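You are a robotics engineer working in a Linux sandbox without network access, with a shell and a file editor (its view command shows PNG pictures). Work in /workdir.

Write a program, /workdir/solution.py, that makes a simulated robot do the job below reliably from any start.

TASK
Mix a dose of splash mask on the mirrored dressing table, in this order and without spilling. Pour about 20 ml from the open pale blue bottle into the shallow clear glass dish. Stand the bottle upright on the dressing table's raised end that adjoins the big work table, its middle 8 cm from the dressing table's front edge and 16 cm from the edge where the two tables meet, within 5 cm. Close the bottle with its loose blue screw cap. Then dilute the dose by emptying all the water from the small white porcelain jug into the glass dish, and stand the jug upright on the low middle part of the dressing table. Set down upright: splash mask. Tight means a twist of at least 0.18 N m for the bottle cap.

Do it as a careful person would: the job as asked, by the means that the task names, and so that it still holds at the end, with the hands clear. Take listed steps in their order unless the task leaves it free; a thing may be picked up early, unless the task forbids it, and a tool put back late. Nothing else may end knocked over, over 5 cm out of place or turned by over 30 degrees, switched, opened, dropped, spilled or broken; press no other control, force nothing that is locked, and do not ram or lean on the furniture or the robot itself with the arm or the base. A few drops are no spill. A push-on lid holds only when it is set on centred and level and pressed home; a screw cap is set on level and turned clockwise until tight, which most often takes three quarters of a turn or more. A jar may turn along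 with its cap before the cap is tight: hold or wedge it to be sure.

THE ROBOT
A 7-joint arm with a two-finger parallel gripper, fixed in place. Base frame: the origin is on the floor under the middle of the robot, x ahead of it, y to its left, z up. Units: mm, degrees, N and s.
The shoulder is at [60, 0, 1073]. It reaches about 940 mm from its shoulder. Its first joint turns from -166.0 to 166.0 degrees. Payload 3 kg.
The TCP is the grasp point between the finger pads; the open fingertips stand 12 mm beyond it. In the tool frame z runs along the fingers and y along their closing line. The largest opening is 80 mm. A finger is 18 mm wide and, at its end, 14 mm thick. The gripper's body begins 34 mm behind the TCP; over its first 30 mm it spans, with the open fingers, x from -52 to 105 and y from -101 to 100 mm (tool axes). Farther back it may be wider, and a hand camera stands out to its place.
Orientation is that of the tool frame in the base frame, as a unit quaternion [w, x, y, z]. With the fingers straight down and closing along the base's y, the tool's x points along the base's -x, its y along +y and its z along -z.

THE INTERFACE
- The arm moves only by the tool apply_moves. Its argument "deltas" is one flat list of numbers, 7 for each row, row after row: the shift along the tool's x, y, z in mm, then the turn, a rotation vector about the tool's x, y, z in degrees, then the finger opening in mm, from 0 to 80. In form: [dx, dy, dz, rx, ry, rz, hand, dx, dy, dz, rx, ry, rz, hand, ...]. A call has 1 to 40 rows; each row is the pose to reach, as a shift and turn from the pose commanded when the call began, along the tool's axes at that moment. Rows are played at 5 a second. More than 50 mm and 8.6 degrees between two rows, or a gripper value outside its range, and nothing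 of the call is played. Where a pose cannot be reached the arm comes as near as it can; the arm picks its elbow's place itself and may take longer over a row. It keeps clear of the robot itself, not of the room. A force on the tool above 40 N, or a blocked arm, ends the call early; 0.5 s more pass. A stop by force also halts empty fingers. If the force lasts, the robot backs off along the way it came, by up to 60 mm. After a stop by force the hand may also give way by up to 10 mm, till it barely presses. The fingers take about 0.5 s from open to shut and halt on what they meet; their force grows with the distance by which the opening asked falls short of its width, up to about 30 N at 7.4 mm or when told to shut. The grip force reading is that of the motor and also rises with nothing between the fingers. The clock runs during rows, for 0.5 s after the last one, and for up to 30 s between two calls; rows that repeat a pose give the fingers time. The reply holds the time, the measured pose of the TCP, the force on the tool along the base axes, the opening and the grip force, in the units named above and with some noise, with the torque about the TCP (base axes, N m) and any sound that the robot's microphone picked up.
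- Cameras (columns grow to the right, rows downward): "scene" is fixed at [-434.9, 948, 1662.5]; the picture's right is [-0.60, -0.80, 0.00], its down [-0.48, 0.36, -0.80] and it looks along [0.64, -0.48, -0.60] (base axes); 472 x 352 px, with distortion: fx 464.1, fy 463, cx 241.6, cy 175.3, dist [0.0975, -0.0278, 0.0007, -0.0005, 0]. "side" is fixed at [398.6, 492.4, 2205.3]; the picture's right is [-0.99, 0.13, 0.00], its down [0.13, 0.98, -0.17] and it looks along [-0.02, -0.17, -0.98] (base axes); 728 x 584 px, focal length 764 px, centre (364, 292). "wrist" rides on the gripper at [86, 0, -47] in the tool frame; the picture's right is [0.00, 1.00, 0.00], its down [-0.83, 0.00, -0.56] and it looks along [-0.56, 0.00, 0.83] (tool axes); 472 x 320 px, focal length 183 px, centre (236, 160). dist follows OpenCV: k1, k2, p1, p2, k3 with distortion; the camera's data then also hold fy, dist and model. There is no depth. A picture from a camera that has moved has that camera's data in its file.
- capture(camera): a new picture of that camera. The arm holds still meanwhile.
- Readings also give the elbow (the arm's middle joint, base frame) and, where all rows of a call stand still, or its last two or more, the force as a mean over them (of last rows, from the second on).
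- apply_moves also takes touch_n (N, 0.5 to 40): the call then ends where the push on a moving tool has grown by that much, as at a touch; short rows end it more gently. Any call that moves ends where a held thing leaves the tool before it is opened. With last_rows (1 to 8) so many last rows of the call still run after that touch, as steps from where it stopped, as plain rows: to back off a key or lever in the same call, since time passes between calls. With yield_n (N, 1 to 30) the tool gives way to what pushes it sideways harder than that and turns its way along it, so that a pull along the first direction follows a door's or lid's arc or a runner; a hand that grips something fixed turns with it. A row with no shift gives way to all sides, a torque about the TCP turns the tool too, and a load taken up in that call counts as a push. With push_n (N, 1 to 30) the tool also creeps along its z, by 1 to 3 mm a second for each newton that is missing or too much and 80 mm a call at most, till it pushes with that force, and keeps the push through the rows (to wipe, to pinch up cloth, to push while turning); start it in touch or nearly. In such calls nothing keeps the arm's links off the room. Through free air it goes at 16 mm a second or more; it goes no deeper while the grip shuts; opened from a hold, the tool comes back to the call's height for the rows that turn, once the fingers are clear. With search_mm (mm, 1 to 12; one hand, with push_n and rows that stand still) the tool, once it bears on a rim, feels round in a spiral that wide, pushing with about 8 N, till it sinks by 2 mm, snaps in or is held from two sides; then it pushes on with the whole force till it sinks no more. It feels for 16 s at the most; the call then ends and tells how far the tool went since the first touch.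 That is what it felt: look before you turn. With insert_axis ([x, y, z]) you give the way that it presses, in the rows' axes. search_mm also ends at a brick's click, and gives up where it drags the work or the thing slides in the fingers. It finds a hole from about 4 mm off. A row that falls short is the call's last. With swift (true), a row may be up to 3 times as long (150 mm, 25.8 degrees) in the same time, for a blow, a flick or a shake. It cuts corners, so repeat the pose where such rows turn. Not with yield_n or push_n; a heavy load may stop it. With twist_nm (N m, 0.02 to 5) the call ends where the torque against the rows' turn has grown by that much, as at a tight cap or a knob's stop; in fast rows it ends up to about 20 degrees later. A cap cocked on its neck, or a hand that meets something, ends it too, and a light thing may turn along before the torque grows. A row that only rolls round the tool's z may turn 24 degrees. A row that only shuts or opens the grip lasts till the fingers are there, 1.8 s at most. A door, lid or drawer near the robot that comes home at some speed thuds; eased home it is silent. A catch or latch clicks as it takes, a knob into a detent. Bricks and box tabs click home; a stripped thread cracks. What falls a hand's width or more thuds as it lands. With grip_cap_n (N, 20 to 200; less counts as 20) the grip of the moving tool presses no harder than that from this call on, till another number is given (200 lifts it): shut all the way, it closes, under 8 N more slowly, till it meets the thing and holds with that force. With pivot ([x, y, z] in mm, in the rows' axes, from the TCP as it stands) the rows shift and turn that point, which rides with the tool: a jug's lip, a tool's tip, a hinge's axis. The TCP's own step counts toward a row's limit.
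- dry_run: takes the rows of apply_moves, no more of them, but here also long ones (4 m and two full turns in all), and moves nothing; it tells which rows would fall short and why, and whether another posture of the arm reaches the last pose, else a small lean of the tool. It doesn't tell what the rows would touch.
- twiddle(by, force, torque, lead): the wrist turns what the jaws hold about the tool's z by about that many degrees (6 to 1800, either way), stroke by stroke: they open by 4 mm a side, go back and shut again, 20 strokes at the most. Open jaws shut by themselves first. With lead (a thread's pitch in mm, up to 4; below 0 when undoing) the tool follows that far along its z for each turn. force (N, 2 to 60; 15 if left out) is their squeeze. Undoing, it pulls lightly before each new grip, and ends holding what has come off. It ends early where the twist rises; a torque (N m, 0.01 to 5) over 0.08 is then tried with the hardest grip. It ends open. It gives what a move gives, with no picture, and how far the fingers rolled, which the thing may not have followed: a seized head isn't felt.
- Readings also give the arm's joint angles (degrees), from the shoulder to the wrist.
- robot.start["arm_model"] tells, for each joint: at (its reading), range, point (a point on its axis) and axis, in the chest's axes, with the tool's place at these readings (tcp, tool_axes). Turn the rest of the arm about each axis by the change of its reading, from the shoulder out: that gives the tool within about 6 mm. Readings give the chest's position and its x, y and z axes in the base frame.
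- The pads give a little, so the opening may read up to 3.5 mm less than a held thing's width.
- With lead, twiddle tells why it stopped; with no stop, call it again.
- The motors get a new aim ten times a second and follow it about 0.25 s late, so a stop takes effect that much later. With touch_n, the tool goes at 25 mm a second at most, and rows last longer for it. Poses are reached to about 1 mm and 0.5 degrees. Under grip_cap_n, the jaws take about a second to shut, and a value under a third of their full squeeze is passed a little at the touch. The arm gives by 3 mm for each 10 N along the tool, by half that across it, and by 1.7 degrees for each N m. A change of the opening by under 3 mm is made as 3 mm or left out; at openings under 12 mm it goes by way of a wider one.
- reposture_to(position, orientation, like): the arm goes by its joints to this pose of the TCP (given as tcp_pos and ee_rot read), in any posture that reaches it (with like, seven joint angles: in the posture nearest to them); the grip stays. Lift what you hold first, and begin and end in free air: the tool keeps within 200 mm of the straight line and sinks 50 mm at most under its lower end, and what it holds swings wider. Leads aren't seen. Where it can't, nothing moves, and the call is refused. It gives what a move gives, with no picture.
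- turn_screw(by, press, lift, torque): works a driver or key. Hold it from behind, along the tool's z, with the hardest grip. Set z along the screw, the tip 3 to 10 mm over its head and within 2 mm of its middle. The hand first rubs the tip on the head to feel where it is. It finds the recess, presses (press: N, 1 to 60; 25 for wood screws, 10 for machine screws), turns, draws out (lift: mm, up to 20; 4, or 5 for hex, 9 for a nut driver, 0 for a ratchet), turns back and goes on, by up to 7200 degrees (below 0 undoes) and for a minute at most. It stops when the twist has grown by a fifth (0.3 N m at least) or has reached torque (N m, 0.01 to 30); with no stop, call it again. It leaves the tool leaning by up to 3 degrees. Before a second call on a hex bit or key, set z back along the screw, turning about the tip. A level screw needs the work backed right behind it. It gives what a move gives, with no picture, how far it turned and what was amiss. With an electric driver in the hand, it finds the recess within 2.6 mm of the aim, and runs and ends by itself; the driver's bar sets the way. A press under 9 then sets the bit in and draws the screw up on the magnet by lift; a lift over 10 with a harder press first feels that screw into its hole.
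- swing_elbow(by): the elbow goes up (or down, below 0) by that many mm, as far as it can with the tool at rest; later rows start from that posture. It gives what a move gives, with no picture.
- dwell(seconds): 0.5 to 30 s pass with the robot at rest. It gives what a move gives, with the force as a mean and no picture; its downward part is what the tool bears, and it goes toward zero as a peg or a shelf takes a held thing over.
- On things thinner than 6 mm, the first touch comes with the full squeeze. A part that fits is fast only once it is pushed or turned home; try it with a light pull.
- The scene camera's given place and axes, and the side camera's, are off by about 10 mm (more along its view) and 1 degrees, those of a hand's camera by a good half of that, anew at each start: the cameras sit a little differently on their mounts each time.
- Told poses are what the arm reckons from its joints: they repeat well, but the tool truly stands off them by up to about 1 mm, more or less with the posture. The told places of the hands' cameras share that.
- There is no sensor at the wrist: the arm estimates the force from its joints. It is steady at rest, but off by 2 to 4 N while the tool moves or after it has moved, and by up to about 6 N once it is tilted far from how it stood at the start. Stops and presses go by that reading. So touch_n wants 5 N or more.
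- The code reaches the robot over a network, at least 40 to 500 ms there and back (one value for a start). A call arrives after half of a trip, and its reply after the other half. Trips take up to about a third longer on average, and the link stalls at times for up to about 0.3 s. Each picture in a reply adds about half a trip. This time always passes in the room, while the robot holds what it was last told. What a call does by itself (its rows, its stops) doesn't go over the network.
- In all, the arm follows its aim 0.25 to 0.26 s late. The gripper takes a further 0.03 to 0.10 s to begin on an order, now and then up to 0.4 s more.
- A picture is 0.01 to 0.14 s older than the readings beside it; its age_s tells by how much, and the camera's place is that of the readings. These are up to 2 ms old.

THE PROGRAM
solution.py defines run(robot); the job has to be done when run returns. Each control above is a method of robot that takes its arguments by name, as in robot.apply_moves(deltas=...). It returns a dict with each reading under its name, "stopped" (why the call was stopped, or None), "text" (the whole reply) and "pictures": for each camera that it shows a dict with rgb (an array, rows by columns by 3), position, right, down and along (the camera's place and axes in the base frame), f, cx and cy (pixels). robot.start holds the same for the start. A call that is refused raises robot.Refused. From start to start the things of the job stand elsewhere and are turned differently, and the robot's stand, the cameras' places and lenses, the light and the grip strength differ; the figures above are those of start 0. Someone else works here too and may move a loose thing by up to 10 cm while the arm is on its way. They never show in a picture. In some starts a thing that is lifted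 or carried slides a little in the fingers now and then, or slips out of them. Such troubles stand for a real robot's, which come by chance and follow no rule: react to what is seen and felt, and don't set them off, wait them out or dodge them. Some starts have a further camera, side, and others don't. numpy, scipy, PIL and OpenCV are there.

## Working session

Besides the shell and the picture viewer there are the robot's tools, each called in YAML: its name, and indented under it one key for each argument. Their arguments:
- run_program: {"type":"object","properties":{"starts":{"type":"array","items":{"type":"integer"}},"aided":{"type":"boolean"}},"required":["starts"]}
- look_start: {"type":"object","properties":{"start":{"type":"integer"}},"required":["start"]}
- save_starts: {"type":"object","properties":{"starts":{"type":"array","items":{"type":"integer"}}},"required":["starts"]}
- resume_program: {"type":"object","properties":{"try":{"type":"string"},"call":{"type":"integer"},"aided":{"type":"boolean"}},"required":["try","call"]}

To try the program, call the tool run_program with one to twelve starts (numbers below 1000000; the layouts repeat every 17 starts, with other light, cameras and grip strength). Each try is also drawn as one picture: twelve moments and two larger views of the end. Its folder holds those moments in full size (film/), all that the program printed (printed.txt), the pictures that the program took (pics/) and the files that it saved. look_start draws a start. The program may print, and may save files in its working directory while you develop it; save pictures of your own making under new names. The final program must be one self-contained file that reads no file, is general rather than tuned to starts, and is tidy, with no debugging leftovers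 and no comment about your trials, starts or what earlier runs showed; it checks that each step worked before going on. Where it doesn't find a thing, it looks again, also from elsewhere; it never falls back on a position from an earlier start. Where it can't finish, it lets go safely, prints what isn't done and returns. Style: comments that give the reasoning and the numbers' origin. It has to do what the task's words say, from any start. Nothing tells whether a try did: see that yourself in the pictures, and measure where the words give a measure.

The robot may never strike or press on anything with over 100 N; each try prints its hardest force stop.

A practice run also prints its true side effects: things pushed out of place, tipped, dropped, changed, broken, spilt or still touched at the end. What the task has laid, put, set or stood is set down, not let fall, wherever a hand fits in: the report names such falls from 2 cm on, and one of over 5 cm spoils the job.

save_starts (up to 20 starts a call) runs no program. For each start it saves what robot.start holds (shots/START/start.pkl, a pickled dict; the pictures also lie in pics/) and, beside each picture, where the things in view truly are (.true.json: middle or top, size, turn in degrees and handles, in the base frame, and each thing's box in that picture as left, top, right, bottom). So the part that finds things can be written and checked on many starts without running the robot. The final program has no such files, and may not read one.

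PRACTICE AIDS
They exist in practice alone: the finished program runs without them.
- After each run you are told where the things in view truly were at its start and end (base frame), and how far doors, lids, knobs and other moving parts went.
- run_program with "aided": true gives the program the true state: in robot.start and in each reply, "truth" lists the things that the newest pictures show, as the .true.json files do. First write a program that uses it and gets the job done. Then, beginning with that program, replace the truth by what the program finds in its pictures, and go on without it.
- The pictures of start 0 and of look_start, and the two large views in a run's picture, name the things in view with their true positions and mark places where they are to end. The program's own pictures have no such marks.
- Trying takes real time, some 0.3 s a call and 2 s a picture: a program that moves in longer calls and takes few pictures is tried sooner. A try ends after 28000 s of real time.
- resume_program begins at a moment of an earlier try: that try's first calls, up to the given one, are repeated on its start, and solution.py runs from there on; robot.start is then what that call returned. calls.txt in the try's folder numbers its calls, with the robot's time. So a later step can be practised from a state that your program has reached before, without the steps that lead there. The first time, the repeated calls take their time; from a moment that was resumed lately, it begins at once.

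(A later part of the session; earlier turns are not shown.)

```bash
cd /workdir && cat src/x_tip.py src/x_comp.py; head -30 q5.py q6.py q7.py | cut -c1-220; ls runs
```

```text
def DEV(robot):
    job = Job(robot); arm = job.arm
    arm.hand = 45; arm.play([(arm.p, arm.R)])
    arm.play([(arm.p + 20 * UP, arm.R), (arm.p + 40 * UP, arm.R)] + [(arm.p + 45 * UP, arm.R)] * 3); arm.p, arm.R = arm.measured()
    az0 = arm.bearing(arm.p) + 130; out = []
    def T(n): return SPY.T[NAMES[n]]
    def rel(): return (T('cap')['yaw'] - T('bottle')['yaw'] + 180) % 360 - 180
    for F, opening in ((0, 19), (18, 19), (28, 19), (37.5, 19), (0, 19), (37.5, 21.5), (37.5, 15)):
        c = np.array(T('cap')['centre']); arm.hand = 45
        arm.play(arm.path([(at(c, 975), arm.azimuth, 0)], 20, 8)); arm.roll(az0 + 10); arm.roll(az0)
        arm.grip(opening); arm.play(arm.path([(at(c, 963), az0, 0)], 4, 8))
        if F:
            for _ in range(12):
                arm.play([(arm.p, arm.R)] * 3); push = arm.reply['force'][2]
                if push > F - 1.2: break
                arm.play([(arm.p - max(1.1, min(7, 0.42 * (F - push))) * UP, arm.R)])
        D = []; y0 = T('cap')['yaw']
        for k in range(30):
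            s = arm.play([(arm.p, arm.R @ turn([0, 0, 3]))]); r = arm.reply
            D.append([r['ft_torque'][2], *r['force'], r['tcp_pos'][2], rel(), (y0 - T('cap')['yaw']) % 360, T('bottle')['tilt'], arm.measured()[1][2, 0] * 57.3, arm.measured()[1][2, 1] * 57.3])
            if s: print('stop', s[:60]); break
        D = np.array(D); out.append(D)
        print(F, opening, arm.reply['opening'], D[6:].mean(0).round(3), 'rel', D[::4, 5], 'turned', D[-1, 6], np.array(T('cap')['centre']) - c)
        arm.play(arm.path([(at(arm.p, 975), arm.azimuth, 0)], 4, 8))
    pickle.dump(out, open('out.pkl', 'wb'))
np.set_printoptions(suppress=True, linewidth=200)

def DEV(robot):
    job = Job(robot); arm = job.arm
    arm.hand = 45; arm.play([(arm.p, arm.R)])
    arm.play([(arm.p + 20 * UP, arm.R), (arm.p + 40 * UP, arm.R)] + [(arm.p + 45 * UP, arm.R)] * 3); arm.p, arm.R = arm.measured()
    az0 = arm.bearing(arm.p) + 100; out = []
    def T(n): return SPY.T[NAMES[n]]
    def rel(): return (T('cap')['yaw'] - T('bottle')['yaw'] + 180) % 360 - 180
    for F, mode in ((38, 'tight'), (26, 'alt'), (0, 'alt'), (13, 'alt')):
        c = np.array(T('cap')['centre']); arm.hand = 45
        arm.play(arm.path([(at(c, 975), arm.azimuth, 0)], 20, 8)); arm.roll(az0)
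        arm.grip(15); arm.play(arm.path([(at(c, 963), az0, 0)], 4, 8))
        if F:
            for _ in range(12):
                arm.play([(arm.p, arm.R)] * 3); push = arm.reply['force'][2]
                if push > F - 1.2: break
                arm.play([(arm.p - max(1.1, min(7, 0.42 * (F - push))) * UP, arm.R)])
        if mode == 'tight':
            print(arm.play(arm.rolled(-90, 3)), rel())
        else:
            D = []
            for k in range(120):
                sign = 1 - 2 * (k % 2); y0 = T('bottle')['yaw']
                s = arm.play([(arm.p, arm.R @ turn([0, 0, 4 * sign]))]); r = arm.reply
                lag = Rotation.from_matrix(arm.measured()[1].T @ arm.R).as_rotvec(degrees=True)
                D.append([r['ft_torque'][2], lag[2], *r['force'], T('bottle')['yaw'] - y0])
                if s: print('stop', s[:60]); break
            D = np.array(D)
            print(F, D.mean(0).round(2), 'half diff', ((D[2::2].mean(0) - D[3::2].mean(0)) / 2).round(3), 'sd', D[2::2].std(0).round(2), rel())
            arm.play([(arm.p, arm.R @ turn([0, 0, 4]))]); W = []
            for k in range(8):
                r = arm.reply; W.append((r['ft_torque'][2], Rotation.from_matrix(arm.measured()[1].T @ arm.R).as_rotvec(degrees=True)[2]))
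                arm.reply = robot.dwell(seconds=0.5 + k)
            print(np.array(W).T.round(2))
        arm.play(arm.path([(at(arm.p, 975), arm.azimuth, 0)], 4, 8))
np.set_printoptions(suppress=True, linewidth=200)
==> q5.py <==
from an import *
np.set_printoptions(precision=2)
for d in ('020_start0',):
    st,L=load('runs/'+d); last=None
    for e in L:
        if e[0]!='call': continue
        r=e[4]
        if 'tcp_pos' in r: last=r
        if 'picture' in r and 20<e[1]<100:
            w,*x=last['ee_rot']; R=Rotation.from_quat(x+[w]).as_matrix(); v=View(r['picture'])
            if e[1]==22: print({k:x for k,x in r['picture'].items() if k!='rgb'}, r['text'])
            C=np.array([[0,1,0],[-.83,0,-.56],[-.56,0,.83]]).T; C/=np.linalg.norm(C,axis=0)
            print(e[1],R.T@(v.p-last['tcp_pos']),Rotation.from_matrix(R.T@v.R@C.T).as_rotvec(degrees=True), v.p-last['tcp_pos']-R@[86,0,-47])

==> q6.py <==
from an import *
np.set_printoptions(suppress=True,precision=2,linewidth=220)
st,L=load('runs/022_start4')
ctx=dict(axes=np.eye(3),origin=np.zeros(3))
az=[];F=[];j=[]
for e in L:
    if e[0]=='call' and 'tcp_pos' in e[4]:
        p,R=pose(e[4],ctx); az.append(azimuth_of(R[:,1])); F.append(e[4]['force'][2]); j.append(e[4]['joint angles'])
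az=np.degrees(np.unwrap(np.radians(az)))
d=np.diff(az)
runs=[];k=0
while k<len(d):
    if abs(d[k]+3)<0.8:
        m=k
        while m<len(d) and abs(d[m]+3)<0.8: m+=1
        if m-k>20: runs.append((k,m))
        k=m
    else: k+=1
for k,m in runs:
    lag=az[k:m+1]-az[runs[0][0]]+3*np.arange(m-k+1)
    lag=(lag+180)%360-180
    print('F %.0f'%np.mean(F[k+2:m]),m-k,'mean %.3f'%lag[7:].mean(),lag)

==> q7.py <==
from an import *
st,L=load('runs/020_start4'); ctx=[e[4] for e in L if e[0]=='note'][-1]
print(ctx['origin'],azimuth_of(ctx['axes'][:,0]))
for n,t in ctx['T'].items(): print(n,ctx['axes'].T@(np.array(t['centre'])-ctx['origin']),t['size'])
003_start4
004_start4
005_start4
006_start4
007_start4
008_start4
009_start4
010_start4
011_start4
012_start4
013_start4
014_start4
015_start4
016_start4
017_start0
017_start1
017_start2
017_start3
017_start5
017_start6
017_start7
017_start8
017_start9
018_start10
018_start11
018_start12
018_start13
018_start14
018_start15
018_start16
018_start21
018_start25
019_start4
020_start0
020_start4
021_start0
022_start4
023_start4
024_start4
025_start4
026_start4
027_start1
027_start2
027_start3
027_start5
027_start6
027_start7
028_start10
028_start11
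028_start12
028_start13
028_start8
028_start9
029_start0
029_start4
030_start0
030_start1
030_start2
030_start3
030_start5
030_start7
031_start14
031_start3
032_start1
032_start14
032_start15
032_start16
033_start16
033_start34
033_start35
033_start36
033_start37
033_start38
034_start16
034_start39
034_start40
034_start41
034_start42
034_start43
034_start44
034_start45
034_start46
034_start47
034_start48
034_start49
```

```bash
cd /workdir; ls; cat mk.sh; wc -l src/*.py; cat src/a_base.py
```

```text
__pycache__
above.py
an.py
anom.py
build.sh
cal.py
calls.py
data.py
dips.py
e1.py
e10.py
e11.py
e2.py
e3.py
e4.py
e5.py
e6.py
e7.py
e8.py
e9.py
f1.py
f2.py
f3.py
h1.py
h2.py
h3.py
h4.py
h5.py
h6.py
h7.py
holdpics.py
joints.py
kin.py
lay.py
lib0.py
lib1.py
mk.sh
mont.py
mounts.pkl
moved.py
old
ortho.py
ov.py
p1.py
p10.py
p11.py
p2.py
p3.py
p4.py
p5.py
p6.py
p7.py
p8.py
p9.py
pics
poolpics.py
prep.py
q1.py
q2.py
q3.py
q4.py
q5.py
q6.py
q7.py
q8.py
runs
shots
slide.py
slide2.py
solution.py
src
src_v1
src_v2
start0
t1.py
t2.py
tab.py
v
#!/bin/bash
cd /workdir/src; cat a_base.py b_see.py c_arm.py d_hold.py e_job.py "$@" | grep -vE '^from [a-z]_[a-z]+ import' > ../solution.py; cd ..; python -m pyflakes solution.py 2>/dev/null || python -m py_compile solution.py
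   94 src/a_base.py
  277 src/b_see.py
  174 src/c_arm.py
   98 src/d_hold.py
  458 src/e_job.py
   36 src/x_comp.py
   45 src/x_dose.py
    9 src/x_dry.py
   14 src/x_step.py
   27 src/x_tip.py
   43 src/z_dev.py
 1275 total
"""Mixes a dose of splash mask on the mirrored dressing table.

Everything is found with the hand camera and planned in the table's frame: the origin is on the
floor under the corner where the front edge meets the work table, x runs toward the wall and y
toward the work table. Azimuths count anticlockwise from x. Units are mm, degrees and N.
"""
from copy import copy
from dataclasses import dataclass, replace

import cv2
import numpy as np
from scipy.ndimage import gaussian_filter1d
from scipy.optimize import least_squares, minimize
from scipy.spatial.transform import Rotation

# The dressing table, as measured: two raised ends, level with the work table, and a low middle.
HIGH, LOW = 800.0, 754.0
NEAR_STEP, FAR_STEP = -245.0, -851.0
UP = np.array([0.0, 0.0, 1.0])


def note(*a, **k):
    pass


class Trouble(Exception):
    """A step did not work out."""


def turn(vector):
    """Rotation matrix of a rotation vector in degrees."""
    return Rotation.from_rotvec(np.asarray(vector, float), degrees=True).as_matrix()


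def heading(azimuth):
    """Level unit vector, or vectors, at an azimuth."""
    a = np.radians(azimuth)
    return np.stack([np.cos(a), np.sin(a), np.zeros_like(a)], -1)


def azimuth_of(vector):
    return np.degrees(np.arctan2(vector[1], vector[0]))


def at(place, z):
    return np.array([place[0], place[1], z], float)


def apart(a, b):
    """Distance as seen from above."""
    return np.hypot(a[0] - b[0], a[1] - b[1])


def plane(xs, ys, z):
    x, y = np.meshgrid(xs, ys, indexing='ij')
    return np.dstack([x, y, np.full(x.shape, z)])


def climb(score, start, step):
    """The nearest maximum of a function, and its height."""
    start = np.asarray(start, float)
    simplex = start + np.eye(len(start) + 1, len(start)) * step
    result = minimize(lambda x: -score(x), start, method='Nelder-Mead',
                      options=dict(initial_simplex=simplex, xatol=0.03, fatol=1e-3))
    return result.x, -result.fun


ROUND = heading(np.arange(0, 360, 5.0))


@dataclass(frozen=True)
class Thing:
    name: str
    ground: float   # height of the top that it stands on
    height: float   # of its round upper edge above that
    radius: float   # of that edge
    region: tuple   # x from, x to, y from, y to: the part of that top which is free to stand on
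    hover: float    # height of the TCP for a close look: the fingers clear whatever stands near
    sure: float     # a match this good is the thing: midway between its score and the clutter's

    @property
    def top(self):
        return self.ground + self.height


BOTTLE = Thing('bottle', HIGH, 134.3, 8.2, (10, 230, -240, 40), 1000, 0.55)
CAP = Thing('cap', HIGH, 30, 12.5, (5, 230, -240, 40), 965, 0.52)
DISH = Thing('dish', LOW, 30.5, 42.5, (35, 240, -830, -275), 935, 0.08)
JUG = Thing('jug', LOW, 82.5, 18, (30, 250, -840, -265), 930, 0.5)
# Once there is a pool in the dish, that is the easier thing to see.
POOL = replace(DISH, height=12, radius=33, sure=0.4)
CLOSED = replace(BOTTLE, height=147, radius=CAP.radius, sure=0.45)
```

```bash
cd /workdir; cat src/b_see.py
```

```text
from a_base import *
# ---------------------------------------------------------------------------------------- seeing

class View:
    """A picture of the hand camera, and the mapping between its pixels and the room."""

    def __init__(self, picture):
        self.rgb = picture['rgb']
        self.f = picture['f']
        self.centre = np.array([picture['cx'], picture['cy']]) - 0.5
        u, _, vt = np.linalg.svd(np.array([picture['right'], picture['down'], picture['along']]).T)
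        self.told = np.array(picture['position'], float), u @ vt
        self.p, self.R = self.told
        # Brightness, green less red and blue less green. As logarithms, their differences
        # depend neither on the exposure nor on the colour cast.
        r, g, b = np.log(cv2.GaussianBlur(self.rgb.astype(np.float32), (0, 0), 0.6) + 30).transpose(2, 0, 1)
        self.tones = np.dstack([(r + g + b) / 3, g - r, b - g])
        # The fingers fill the lowest third of the picture.
        self.free = np.ones(r.shape, np.float32)
        self.free[215:] = 0

    def place(self, mount, origin=np.zeros(3), axes=np.eye(3)):
        """Corrects the told pose by the mount's error and puts it into the given frame."""
        p, R = self.told
        self.p, self.R = axes.T @ (p + R @ mount[:3] - origin), axes.T @ R @ turn(mount[3:])
        return self

    def pixels(self, points):
        q = (points - self.p) @ self.R
        return q[..., :2] / np.maximum(q[..., 2:], 1e-3) * self.f + self.centre

    def rays(self, pixels):
        d = np.c_[(pixels - self.centre) / self.f, np.ones(len(pixels))] @ self.R.T
        return d / np.linalg.norm(d, axis=1, keepdims=True)

    def tones_at(self, pixels):
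        return cv2.remap(self.tones, pixels.astype(np.float32), None, cv2.INTER_LINEAR, borderMode=cv2.BORDER_REPLICATE)

    def sample(self, points):
        """Tones at a two-dimensional array of points, and which of them the picture shows."""
        uv = self.pixels(points).astype(np.float32)
        return self.tones_at(uv), cv2.remap(self.free, uv, None, cv2.INTER_LINEAR)


class Calibration:
    """Finds how the hand camera sits on its mount: a shift and a turn in its own axes.

    The arm's poses are exact, so the right mount is the one under which the two rays to each
    feature that two pictures share do meet.
    """

    def __init__(self):
        self.marks, self.pairs, self.mount = [], [], np.zeros(6)

    def add(self, view):
        # Features match best when each picture is first redrawn as if taken straight down.
        view.place(self.mount)
        f, size = 200, 640
        level = np.array([[f, 0, -size / 2], [0, -f, -size / 2], [0, 0, -1.0]])
        lens = np.array([[view.f, 0, view.centre[0]], [0, view.f, view.centre[1]], [0, 0, 1]])
        warp = level @ view.R @ np.linalg.inv(lens)
        grey = cv2.warpPerspective(cv2.cvtColor(view.rgb, cv2.COLOR_RGB2GRAY), warp, (size, size),
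                                   flags=cv2.INTER_CUBIC, borderMode=cv2.BORDER_REPLICATE)
        shown = cv2.erode(cv2.warpPerspective(view.free, warp, (size, size)).astype(np.uint8), np.ones((7, 7)))
        points, codes = cv2.SIFT_create(contrastThreshold=0.015, enable_precise_upscale=True).detectAndCompute(grey, shown)
        if len(points) < 20:
            return
        pixels = cv2.perspectiveTransform(np.array([[point.pt for point in points]]), np.linalg.inv(warp))[0]
        angles = np.array([point.angle for point in points])
        codes = np.sqrt(codes / codes.sum(1, keepdims=True))
        for other, its_pixels, its_angles, its_codes in self.marks:
            if np.linalg.norm(view.p - other.place(self.mount).p) < 40:
                continue
            alike = (abs((angles[:, None] - its_angles + 180) % 360 - 180) < 25).astype(np.uint8)
            found = [two[0] for two in cv2.BFMatcher().knnMatch(codes, its_codes, k=2, mask=alike)
                     if len(two) == 2 and two[0].distance < 0.75 * two[1].distance]
            if len(found) < 8:
                continue
            here, there = pixels[[m.queryIdx for m in found]], its_pixels[[m.trainIdx for m in found]]
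            near = abs(self.miss(view, other, here, there)) < 15
            if near.sum() >= 8:
                self.pairs.append((view, other, here[near], there[near]))
        self.marks.append((view, pixels, angles, codes))

    @staticmethod
    def miss(a, b, in_a, in_b):
        """By how many pixels matched rays pass each other."""
        rays_a, rays_b, base = a.rays(in_a), b.rays(in_b), (b.p - a.p) / np.linalg.norm(b.p - a.p)
        across_a, across_b = np.cross(base, rays_a), np.cross(base, rays_b)
        return a.f * (across_a * rays_b).sum(1) / np.sqrt((across_a ** 2 + across_b ** 2).sum(1) + 1e-6)

    def solve(self):
        spread = np.array([6, 6, 12, 0.6, 0.6, 0.6])    # the mount's stated error

        def misses(mount):
            for view, *_ in self.marks:
                view.place(mount)
            return np.concatenate([self.miss(*pair) for pair in self.pairs] + [0.3 * mount / spread])

        for pixels in (3, 1, 0.4):
            self.mount = least_squares(misses, self.mount, bounds=(-4 * spread, 4 * spread), loss='cauchy',
                                       f_scale=pixels, x_scale=spread, xtol=1e-4).x
        return self.mount


def find_table(views):
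    """Match (0 to 1), yaw and corner of the two tables: an L of greenish glass over a wooden floor."""
    step = 10
    grid = np.arange(-1200, 1200, step)
    green, seen = 0, 0
    for view in views:
        tones, shown = view.sample(plane(grid, grid, HIGH))
        green, seen = green + shown * tones[..., 1], seen + shown
    green = green / np.maximum(seen, 1e-3)
    shown = (seen > 0.5).astype(np.float32)
    around = cv2.blur(green * shown, (25, 25)) / (cv2.blur(shown, (25, 25)) + 1e-3)
    greener = shown * np.tanh((green - around) / 0.015)
    # The pattern is a 60 mm band on either side of the dressing table's front (1100 long)
    # and of the work table's end, which stands out from it by 340.
    x, y, _ = (plane(np.arange(-400, 80, step), np.arange(-1100, 400, step), 0) + step / 2).transpose(2, 0, 1)
    inside = np.maximum(x, np.minimum(y, x + 340))
    outline = (np.sign(inside) * (abs(inside) < 60)).astype(np.float32)
    best = (-np.inf,)
    for yaw in range(-180, 180, 2):
        axes = turn([0, 0, yaw])
        index = ((plane(grid, grid, 0) @ axes.T)[..., 1::-1] - grid[0]) / step
        turned = cv2.remap(greener, index.astype(np.float32), None, cv2.INTER_LINEAR)
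        score = cv2.filter2D(turned, -1, outline / abs(outline).sum(), anchor=(1100 // step, 400 // step),
                             borderType=cv2.BORDER_CONSTANT)
        i, j = np.unravel_index(score.argmax(), score.shape)
        if score[i, j] > best[0]:
            best = score[i, j], yaw, axes @ [grid[i] - step / 2, grid[j] - step / 2, 0]
    return best


def edge_offset(views, lines, across):
    """By how much parallel lines at the height of the raised tops lie off the edges that the views show.

    Edges at other heights, such as the foot of a panel, shift from view to view and so drop out.
    """
    offsets, profile = np.arange(-60, 61.0), 0
    for a, b in lines:
        points = np.linspace(at(a, HIGH), at(b, HIGH), 50) + offsets[:, None, None] * across
        sharp, seen = 0, 0
        for view in views:
            (one, shown), (other, _) = view.sample(points + 1.5 * across), view.sample(points - 1.5 * across)
            sharp = sharp + np.linalg.norm((np.tanh((one - other) * [1, 2, 2] / 0.06) * shown[..., None]).mean(1), axis=1)
            seen = seen + shown.mean(1)
        profile = profile + sharp / np.maximum(seen, 1)
    return offsets[gaussian_filter1d(profile, 2.5).argmax()]


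def fit_table(views):
    """Turn and shift that lay the table's frame on the fronts of the raised ends, the seam and the steps."""
    near, far = (edge_offset(views, [((0, y + 110), (0, y - 110))], heading(0)) for y in (-120, -980))
    y = edge_offset(views, [((-320, 0), (-10, 0))] + [((10, y), (140, y)) for y in (0, NEAR_STEP, FAR_STEP)], heading(90))
    slope = (far - near) / (980 - 120)
    return np.degrees(slope), np.array([near - 120 * slope, y, 0])


def round_kernel(xs, ys, radius, width, waves):
    """A ring with so many complex waves round it, the grid widened for it, and the slice back."""
    step = xs[1] - xs[0]
    n = int(radius / step) + 4
    x, y, _ = plane(*[np.arange(-n, n + 1) * step] * 2, 0).transpose(2, 0, 1)
    ring = np.exp(-0.5 * ((np.hypot(x, y) - radius) / width) ** 2)
    return ((ring / ring.sum() * np.exp(1j * waves * np.arctan2(y, x))).astype(np.complex64),
            [np.arange(-n, len(v) + n) * step + v[0] for v in (xs, ys)], np.s_[n:-n, n:-n])


def ring_map(views, xs, ys, z, radius):
    """For each centre on a grid, how well (up to 1) edges follow a level circle in all views.

    Mirror images and things at other heights shift from view to view, and so drop out.
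    """
    step = xs[1] - xs[0]
    ring, wide, back = round_kernel(xs, ys, radius, 0.6 * step, 2)
    total, seen = 0, 0
    for view in views:
        tones, shown = view.sample(plane(*wide, z))
        shown = cv2.erode(shown, np.ones((3, 3)))
        gx, gy = np.gradient(tones * np.float32([1, 2, 2]), axis=(0, 1))
        # Squaring the gradient makes dark-to-light and light-to-dark count alike.
        edge = ((gx + 1j * gy) ** 2).sum(2) * shown / ((gx ** 2 + gy ** 2).sum(2) + (0.012 * step) ** 2)
        edge = edge.astype(np.complex64)
        total = total + cv2.filter2D(edge.real, -1, ring.real) + cv2.filter2D(edge.imag, -1, ring.imag)
        seen = seen + cv2.filter2D(shown, -1, abs(ring))
    return (total / np.maximum(seen, min(2, len(views))))[back]


def dish_map(views, xs, ys):
    """The clear dish shows by the 30 beads round its rim, and by the circles of rim and foot."""
    step = xs[1] - xs[0]
    beads, wide, back = round_kernel(xs, ys, DISH.radius, 0.8, 30)
    spots, seen = 0, 0
    for view in views:
        tones, shown = view.sample(plane(*wide, DISH.top))
        fine, coarse = (cv2.GaussianBlur(tones[..., 0], (0, 0), mm / step) for mm in (0.7, 1.5))
        detail = fine - coarse
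        spots = spots + shown * detail / np.sqrt(cv2.GaussianBlur(detail ** 2, (0, 0), 3 / step) + 0.012 ** 2)
        seen = seen + shown
    spots = (spots / np.sqrt(np.maximum(seen, 1))).astype(np.float32)
    beaded = np.hypot(cv2.filter2D(spots, -1, beads.real), cv2.filter2D(spots, -1, beads.imag))[back]
    circles = sum(weight * ring_map(views, xs, ys, z, radius) for weight, z, radius in (
        (1, DISH.top, DISH.radius), (0.5, LOW + 3, 23), (0.5, LOW + 2, 26)))
    return cv2.GaussianBlur(beaded, (0, 0), 0.7) * np.maximum(circles, 0)


def search(views, thing, around=None, reach=0):
    """The best place for a thing in its region, or within reach of a place, and the match there."""
    x0, x1, y0, y1 = thing.region
    if around is not None:
        x0, x1 = max(x0, around[0] - reach), min(x1, around[0] + reach)
        y0, y1 = max(y0, around[1] - reach), min(y1, around[1] + reach)
    xs, ys = np.arange(x0, x1 + 2.0), np.arange(y0, y1 + 2.0)
    score = dish_map(views, xs, ys) if thing is DISH else ring_map(views, xs, ys, thing.top, thing.radius)
    i, j = np.unravel_index(score.argmax(), score.shape)
    return np.array([xs[i], ys[j], thing.ground]), score[i, j]


def ring_score(views, centre, radius, spokes=ROUND):
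    """Mean strength (0 to 1) of the edges across one circle."""
    total = 0
    for view in views:
        (inner, outer), _ = view.sample(centre + np.array([radius - 0.5, radius + 0.5])[:, None, None] * spokes)
        change = np.linalg.norm((outer - inner) * [1, 2, 2], axis=1)
        total += (change / (change + 0.075)).mean()
    return total / len(views)


def find_handle(views, jug):
    """Azimuth of the jug's handle: a bow, 7 thick, in the colour of the rim and edged on both sides."""
    azimuths = np.arange(-180, 180, 3.0)
    bow = np.array([(28, 76), (33, 73), (36.5, 68), (38, 62), (37.5, 56), (35, 50)])    # radius, height
    points = jug + bow[:, :1, None] * heading(azimuths) + bow[:, 1:, None] * UP
    colour, edges = 0, 0
    for view in views:
        tones, _ = view.sample(points)
        rim = np.median(view.sample(jug + 18.5 * ROUND[None] + 81 * UP)[0][0], 0)
        unlike = (np.linalg.norm((tones - rim)[..., 1:], axis=2) / 0.04
                  + np.maximum(rim[0] - tones[..., 0] - 0.25, 0) / 0.3)
        colour = colour + (1 / (1 + unlike ** 2)).mean(0)
        across = np.cross(np.gradient(points, axis=0), points - view.p)
        across /= np.linalg.norm(across, axis=2, keepdims=True)
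        weaker = np.minimum(*(np.linalg.norm(
            (view.sample(points + 4.5 * side)[0] - view.sample(points + 2 * side)[0]) * [1, 2, 2], axis=2)
            for side in (across, -across)))
        edges = edges + (weaker / (weaker + 0.1)).mean(0)
    return azimuths[(colour * edges).argmax()]


def rim_score(view, rings, dark_inside):
    """Mean strength (0 to 1) of the edges across each of several circles, measured in the picture itself."""
    uv = view.pixels(rings)
    outward = (np.roll(uv, 1, -2) - np.roll(uv, -1, -2))[..., ::-1] * [1, -1]
    outward *= 1.5 / np.linalg.norm(outward, axis=-1, keepdims=True)
    outer, inner = (view.tones_at(uv + side) for side in (outward, -outward))
    change = np.maximum(outer - inner, 0)[..., 0] if dark_inside else np.linalg.norm((outer - inner) * [1, 2, 2], axis=-1)
    shown = uv[..., 1] < len(view.rgb) - 3
    return (shown * change / (change + 0.11)).sum(-1) / np.maximum(shown.sum(-1), len(ROUND) / 2)


def find_pool(view, dish):
    """Radius of the milky pool, or None. It is lighter and less green than the glass, and even all over."""
    def edge(x):
        (inner, outer), shown = view.sample(at(dish + at(x, 0), POOL.top) + (x[2] + np.array([[[-0.8]], [[0.8]]])) * ROUND)
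        step = np.tanh((inner - outer) @ [1, -4, 0] / 0.2)
        return (step * shown[1]).sum() / max(shown[1].sum(), 30)

    # As its level rises, the pool seems to shift away from the camera.
    start = max(((x, y, r) for x in range(-8, 9, 2) for y in range(-8, 9, 2) for r in np.arange(24, 44.0)), key=edge)
    (x, y, radius), clear = climb(edge, start, 0.5)
    tones, shown = view.sample(at(dish + [x, y, 0], POOL.top) + np.linspace(0.55, 0.85, 6)[:, None, None] * radius * ROUND)
    # From one sample to the next the brightness changes by 1 % in the liquid, and by 10 % in cut glass.
    rough = np.average(abs(np.diff(tones[..., 0])), weights=shown[:, 1:] + 1e-6)
    note('pool', radius, clear, rough)
    return radius if clear > 0.35 and rough < 0.03 else None
```

```bash
cd /workdir; cat src/c_arm.py src/d_hold.py
```

```text
from a_base import *
# ---------------------------------------------------------------------------------------- moving

TRAVEL = 1020    # the capped bottle stands 947 high, and the hand reaches 52 below a level tool
GIVE = np.array([0.15, 0.15, 0.35])    # mm for each newton on the hanging tool


def hanging(azimuth, lean=0):
    """Axes of the tool. Without lean the fingers point down and the camera looks toward the azimuth.

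    A lean swings the fingers away from the azimuth, till at 90 they are level with the camera on
    top. The closing line is always level.
    """
    return turn([0, 0, azimuth]) @ turn([0, lean, 0]) @ np.diag([-1.0, 1, -1])


class Arm:
    """Moves the tool between stations. A station is (place of the TCP, azimuth, lean)."""

    def __init__(self, robot):
        self.robot, self.reply = robot, robot.start
        self.origin, self.axes, self.mount = np.zeros(3), np.eye(3), np.zeros(6)
        self.hand = 80.0
        self.p, self.R = self.measured()    # the commanded pose, from which rows count

    def measured(self):
        w, *xyz = self.reply['ee_rot']
        return (self.axes.T @ (self.reply['tcp_pos'] - self.origin),
                self.axes.T @ Rotation.from_quat(xyz + [w]).as_matrix())

    def shift_frame(self, yaw, origin):
        """Goes on in a frame that is turned and shifted so from the present one."""
        self.origin, self.axes = self.origin + self.axes @ origin, self.axes @ turn([0, 0, yaw])
        self.p, self.R = self.measured()

    def bearing(self, place):
        """Azimuth of a place as seen from the shoulder."""
        return azimuth_of(at(place, 0) - self.axes.T @ ([60, 0, 0] - self.origin))

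    @property
    def azimuth(self):
        # The last joint lets the tool turn from 120 below the bearing to 210 above it.
        lowest = self.bearing(self.p) - 135
        return (azimuth_of(self.R[:, 1]) - 90 - lowest) % 360 + lowest

    @property
    def lean(self):
        return np.degrees(np.arctan2(self.R[2, 0], -self.R[2, 2]))

    def path(self, stations, mm, degrees):
        poses, last = [], np.r_[self.p, self.azimuth, self.lean]
        for place, azimuth, lean in stations:
            goal = np.r_[place, azimuth, lean]
            n = int(max(np.linalg.norm((goal - last)[:3]) / mm, np.linalg.norm((goal - last)[3:]) / degrees)) + 1
            poses += [(x[:3], hanging(*x[3:])) for x in np.linspace(last, goal, n + 1)[1:]]
            last = goal
        return poses

    def rows(self, poses):
        return [float(v) for p, R in poses for v in (
            *self.R.T @ (p - self.p), *Rotation.from_matrix(self.R.T @ R).as_rotvec(degrees=True), self.hand)]

    def play(self, poses, **options):
        """Plays poses and tells why the robot stopped, if it did."""
        while poses:
            # A call has 40 rows at most, and its rotation vectors have to stay short of a half turn.
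            n = 1
            while n < min(40, len(poses)) and np.trace(self.R.T @ poses[n][1]) > 1 + 2 * np.cos(np.radians(160)):
                n += 1
            self.reply = self.robot.apply_moves(deltas=self.rows(poses[:n]), **options)
            if self.reply['stopped'] or 'out of reach' in self.reply['text']:
                self.p, self.R = self.measured()
                return self.reply['stopped'] or 'a pose is out of reach'
            (self.p, self.R), poses = poses[n - 1], poses[n:]
        return None

    def through(self, stations, mm=45, degrees=8):
        """Moves through free air, with at most so long a step for each row."""
        poses = self.path(stations, mm, degrees)
        stopped = self.play(poses + poses[-1:] * 2)
        if stopped and (self.reply['stopped'] or np.linalg.norm(self.p - poses[-1][0]) > 4):
            raise Trouble(f'the arm did not get through: {stopped}')
        self.correct(2, 1)

    def correct(self, mm, degrees):
        """Whether the tool is further off than this. If it is, the next move makes up for it."""
        p, R = self.measured()
        off = apart(p, self.p) > mm or Rotation.from_matrix(R.T @ self.R).magnitude() > np.radians(degrees)
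        if off:
            self.p, self.R = p, R
        return off

    def go(self, place, azimuth=None, lean=None, **pace):
        self.through([(place, self.azimuth if azimuth is None else azimuth, self.lean if lean is None else lean)], **pace)

    def rolled(self, by, degrees=22, sink=0):
        """Poses that turn the hanging tool on the spot, anticlockwise from above."""
        return [(self.p - part * sink * UP, self.R @ turn([0, 0, -part * by]))
                for part in np.linspace(0, 1, int(abs(by) / degrees) + 2)[1:]]

    def roll(self, azimuth):
        poses = self.rolled(azimuth - self.azimuth)
        self.play(poses + poses[-1:])

    def travel(self, place, azimuth, lean=0):
        """Goes to a station by way of a height at which the hand clears all that stands on the table."""
        height = max(TRAVEL, place[2])
        stations = [(at(self.p, max(TRAVEL, self.p[2])), self.azimuth, self.lean)]
        if abs(azimuth - self.azimuth) > 60:    # the wrist turns that far only while the tool hangs
            stations += [(stations[0][0], self.azimuth, 0), (at(place, height), azimuth, 0)]
        self.through(stations + [(at(place, height), azimuth, lean), (place, azimuth, lean)])

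    def untwist(self):
        """Brings the elbow back on top. Left alone it creeps round, till the shoulder meets its stops."""
        if abs(self.reply['joint angles'][2]) < 25:
            return
        # A move by the joints may sink by 50, so it starts that much above the height for travel.
        bearing = self.bearing(self.p)
        self.travel(at(self.p, max(self.p[2], TRAVEL + 50)), np.clip(self.azimuth, bearing - 100, bearing + 190))
        x, y, _ = self.reply['tcp_pos']
        self.reply = self.robot.reposture_to(position=self.reply['tcp_pos'], orientation=self.reply['ee_rot'],
                                             like=[azimuth_of([x - 60, y]), 0, 0, 120, 0, 60, bearing - self.azimuth])
        self.p, self.R = self.measured()

    def aim(self, place, azimuth):
        """Comes down on a place until the readings agree with it.

        The arm takes no notice of a step under a millimetre, so each correction starts from above.
        """
        for _ in range(4):
            self.through([(place + 6 * UP, azimuth, 0), (place, azimuth, 0)], mm=15)
            if not self.correct(0.35, 0.5):
                return

    def grip(self, opening):
        """Opens or shuts the fingers, and gives the opening that they stop at."""
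        self.hand = opening
        self.play([(self.p, self.R)])
        self.play([(self.p, self.R)] * 2)
        return self.reply['opening']

    def touch_down(self, lowest):
        """Sinks at 10 mm/s until something bears the tool, and tells whether it does."""
        poses = self.path([(at(self.p, lowest), self.azimuth, self.lean)], 2, 8)
        return self.play([(p, self.R) for p, _ in poses], touch_n=6) is not None

    @property
    def push(self):
        return self.reply['force'][2]

    def bear(self, place, newtons, gain, by=0):
        """One step toward bearing down so hard on a place, while the tool turns by so many degrees.

        Under load the arm also gives outward and leans, which would tip the bottle. That is made up for.
        """
        p, R = self.measured()
        shift = at(place - p, 0) + GIVE * (self.axes.T @ self.reply['force'] - newtons * UP)
        plumb = np.degrees(np.cross(R[:, 2], -UP))
        pose = self.p + np.clip(gain * shift, -4, 4), turn(gain * plumb + by * UP) @ self.R
        return self.play([pose])

    def press(self, place, newtons):
        for _ in range(15):
            if self.bear(place, newtons, 1):
                break
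            if self.push > newtons - 3:
                return
        raise Trouble(f'the hand does not get to press with {newtons} N')

    def look(self):
        picture = self.robot.capture(camera='wrist')['pictures']['wrist']
        return View(picture).place(self.mount, self.origin, self.axes)


from a_base import *
from c_arm import *
from b_see import *
# ------------------------------------------------------------------------------ vessels in the hand

@dataclass(frozen=True)
class Shape:
    outline: tuple   # (radius, height) pairs from the foot up
    lip: float       # how far from the axis the liquid leaves
    waist: float     # height at which the fingers take it from the side
    width: float     # the opening that they read there


SHAPES = {BOTTLE: Shape(((22, 0), (22, 25), (22, 50), (22, 75), (22, 105), (11, 134)), 9, 82, 41),
          JUG: Shape(((22, 0), (28, 12), (30, 25), (27, 40), (17, 55), (20, 82)), 27, 57, 27.5)}
RIMS = {BOTTLE: (8.2, 9.6), JUG: (16.7, 18.1), CAP: (12.3, 12.6)}    # radii of the upper edge's two sides
HAND_CORNERS = np.array([(x, y, z) for x in (-52, 105) for y in (-45, 45) for z in (-34, -64)], float)


def skyline(points):
    """Heights that a carried vessel has to stay over: that of the dish's rim, and of the raised end near it."""
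    raised = np.clip(np.minimum(points[:, 0] + 25, points[:, 1] - NEAR_STEP + 25) / 12, 0, 1)
    return DISH.top + raised * (HIGH - DISH.top)


class Hold:
    """How a thing sits in the fingers: its foot in the tool's frame, and the lean that sets it upright."""

    def __init__(self, thing, arm, place):
        self.thing, self.azimuth, self.upright, self.opening = thing, arm.azimuth, arm.lean, arm.reply['opening']
        self.foot = arm.R.T @ (at(place, thing.ground) - arm.p)
        self.foot[1] = 0    # the fingers centre it
        self.taken, self.moved, self.firm = (self.foot, self.upright), np.zeros(2), True
        # The rim in the first picture is the mark by which later moves are measured.
        view, (p, R) = arm.look(), arm.measured()
        self.camera = R.T @ (view.p - p), R.T @ view.R
        self.rim = self.foot + (np.multiply.outer(RIMS[thing], ROUND) + thing.height * UP) @ self.axes.T
        shifts = np.mgrid[-4:6.1:0.5, -3:3.1:0.5, -4:4.1:0.5].reshape(3, -1).T
        start = shifts[self.match(view, self.rim + shifts[:, None, None]).argmax()]
        self.shift, self.clear = climb(lambda x: self.match(view, (self.rim + x)[None])[0], start, 0.3)

    @property
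    def axes(self):
        """The thing's axes in the tool's frame: x away from the hand, z up."""
        return hanging(180, self.upright).T

    def match(self, view, rims):
        """Both edges of the rim count, for one alone can be taken for the lower end of the neck."""
        view = copy(view)
        view.p, view.R = self.camera
        return (rim_score(view, rims[:, 0], self.thing is BOTTLE) + rim_score(view, rims[:, 1], False)) / 2

    def follow(self, view):
        """Follows the thing as it slides down or pivots between the pads."""
        if self.clear < 0.55:    # a camera that sits far forward has a rim held from above out of its picture
            return
        foot, upright = self.taken
        up = hanging(180, upright)[2]
        hinge = foot - (foot @ up) * up    # the pads touch it abreast of its axis
        swing = 20 if upright > 45 else 0    # held from above, it hangs plumb
        moves = np.r_[[self.moved], np.mgrid[-1:32.1:0.5, -swing:swing + 0.1:0.5].reshape(2, -1).T]
        pivots = turn(moves[:, 1:] * [0, -1, 0])
        rims = (self.rim - hinge - moves[:, :1, None, None] * up) @ pivots.transpose(0, 2, 1)[:, None] + hinge
        scores = self.match(view, rims + self.shift)
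        # A move has to gain more than the picture's grain explains, and a long one more than a short one.
        cost = 0.05 + 0.004 * np.linalg.norm(moves - self.moved, axis=1)
        cost[0] = 0
        best = (scores - cost).argmax()
        self.scores = scores[0], scores[best]  # dev
        seen = scores[best] > 0.68 * self.clear
        if seen and best:
            self.moved = moves[best]
            self.foot = pivots[best] @ (foot - hinge - self.moved[0] * up) + hinge
            self.upright = upright + self.moved[1]
        self.firm = seen and self.moved[0] < 8 and abs(self.moved[1]) < 15

    def standing(self, place, azimuth):
        """The station at which the thing is upright with its foot at a place.

        Past a lean of 85 the wrist would come down on the table, so what is left of a pivot stays.
        """
        lean = min(self.upright, 85)
        return place - hanging(azimuth, lean) @ self.foot, azimuth, lean

    def pouring(self, lip, azimuth, tilt):
        """The lowest safe station at which the vessel is tilted so, with its lip over a place."""
        shape, R = SHAPES[self.thing], hanging(azimuth, self.upright - tilt)
        hull = np.concatenate([r * ROUND[::6] + h * UP for r, h in shape.outline] + [[[shape.lip, 0, self.thing.height]]])
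        hull = (hull @ self.axes.T + self.foot) @ R.T
        place = at(lip - hull[-1], 0)
        hull += place
        # While the vessel can still slide along its axis it keeps more room. When it pours it keeps little.
        room = np.interp(tilt, [45, 72], [28, 6])
        # The camera ends up lowest when the jug is upside down; the sachet under it is 767 high.
        place[2] = max((skyline(hull) + room - hull[:, 2]).max(), 777 - (HAND_CORNERS @ R.T)[:, 2].min())
        return place, azimuth, self.upright - tilt
```

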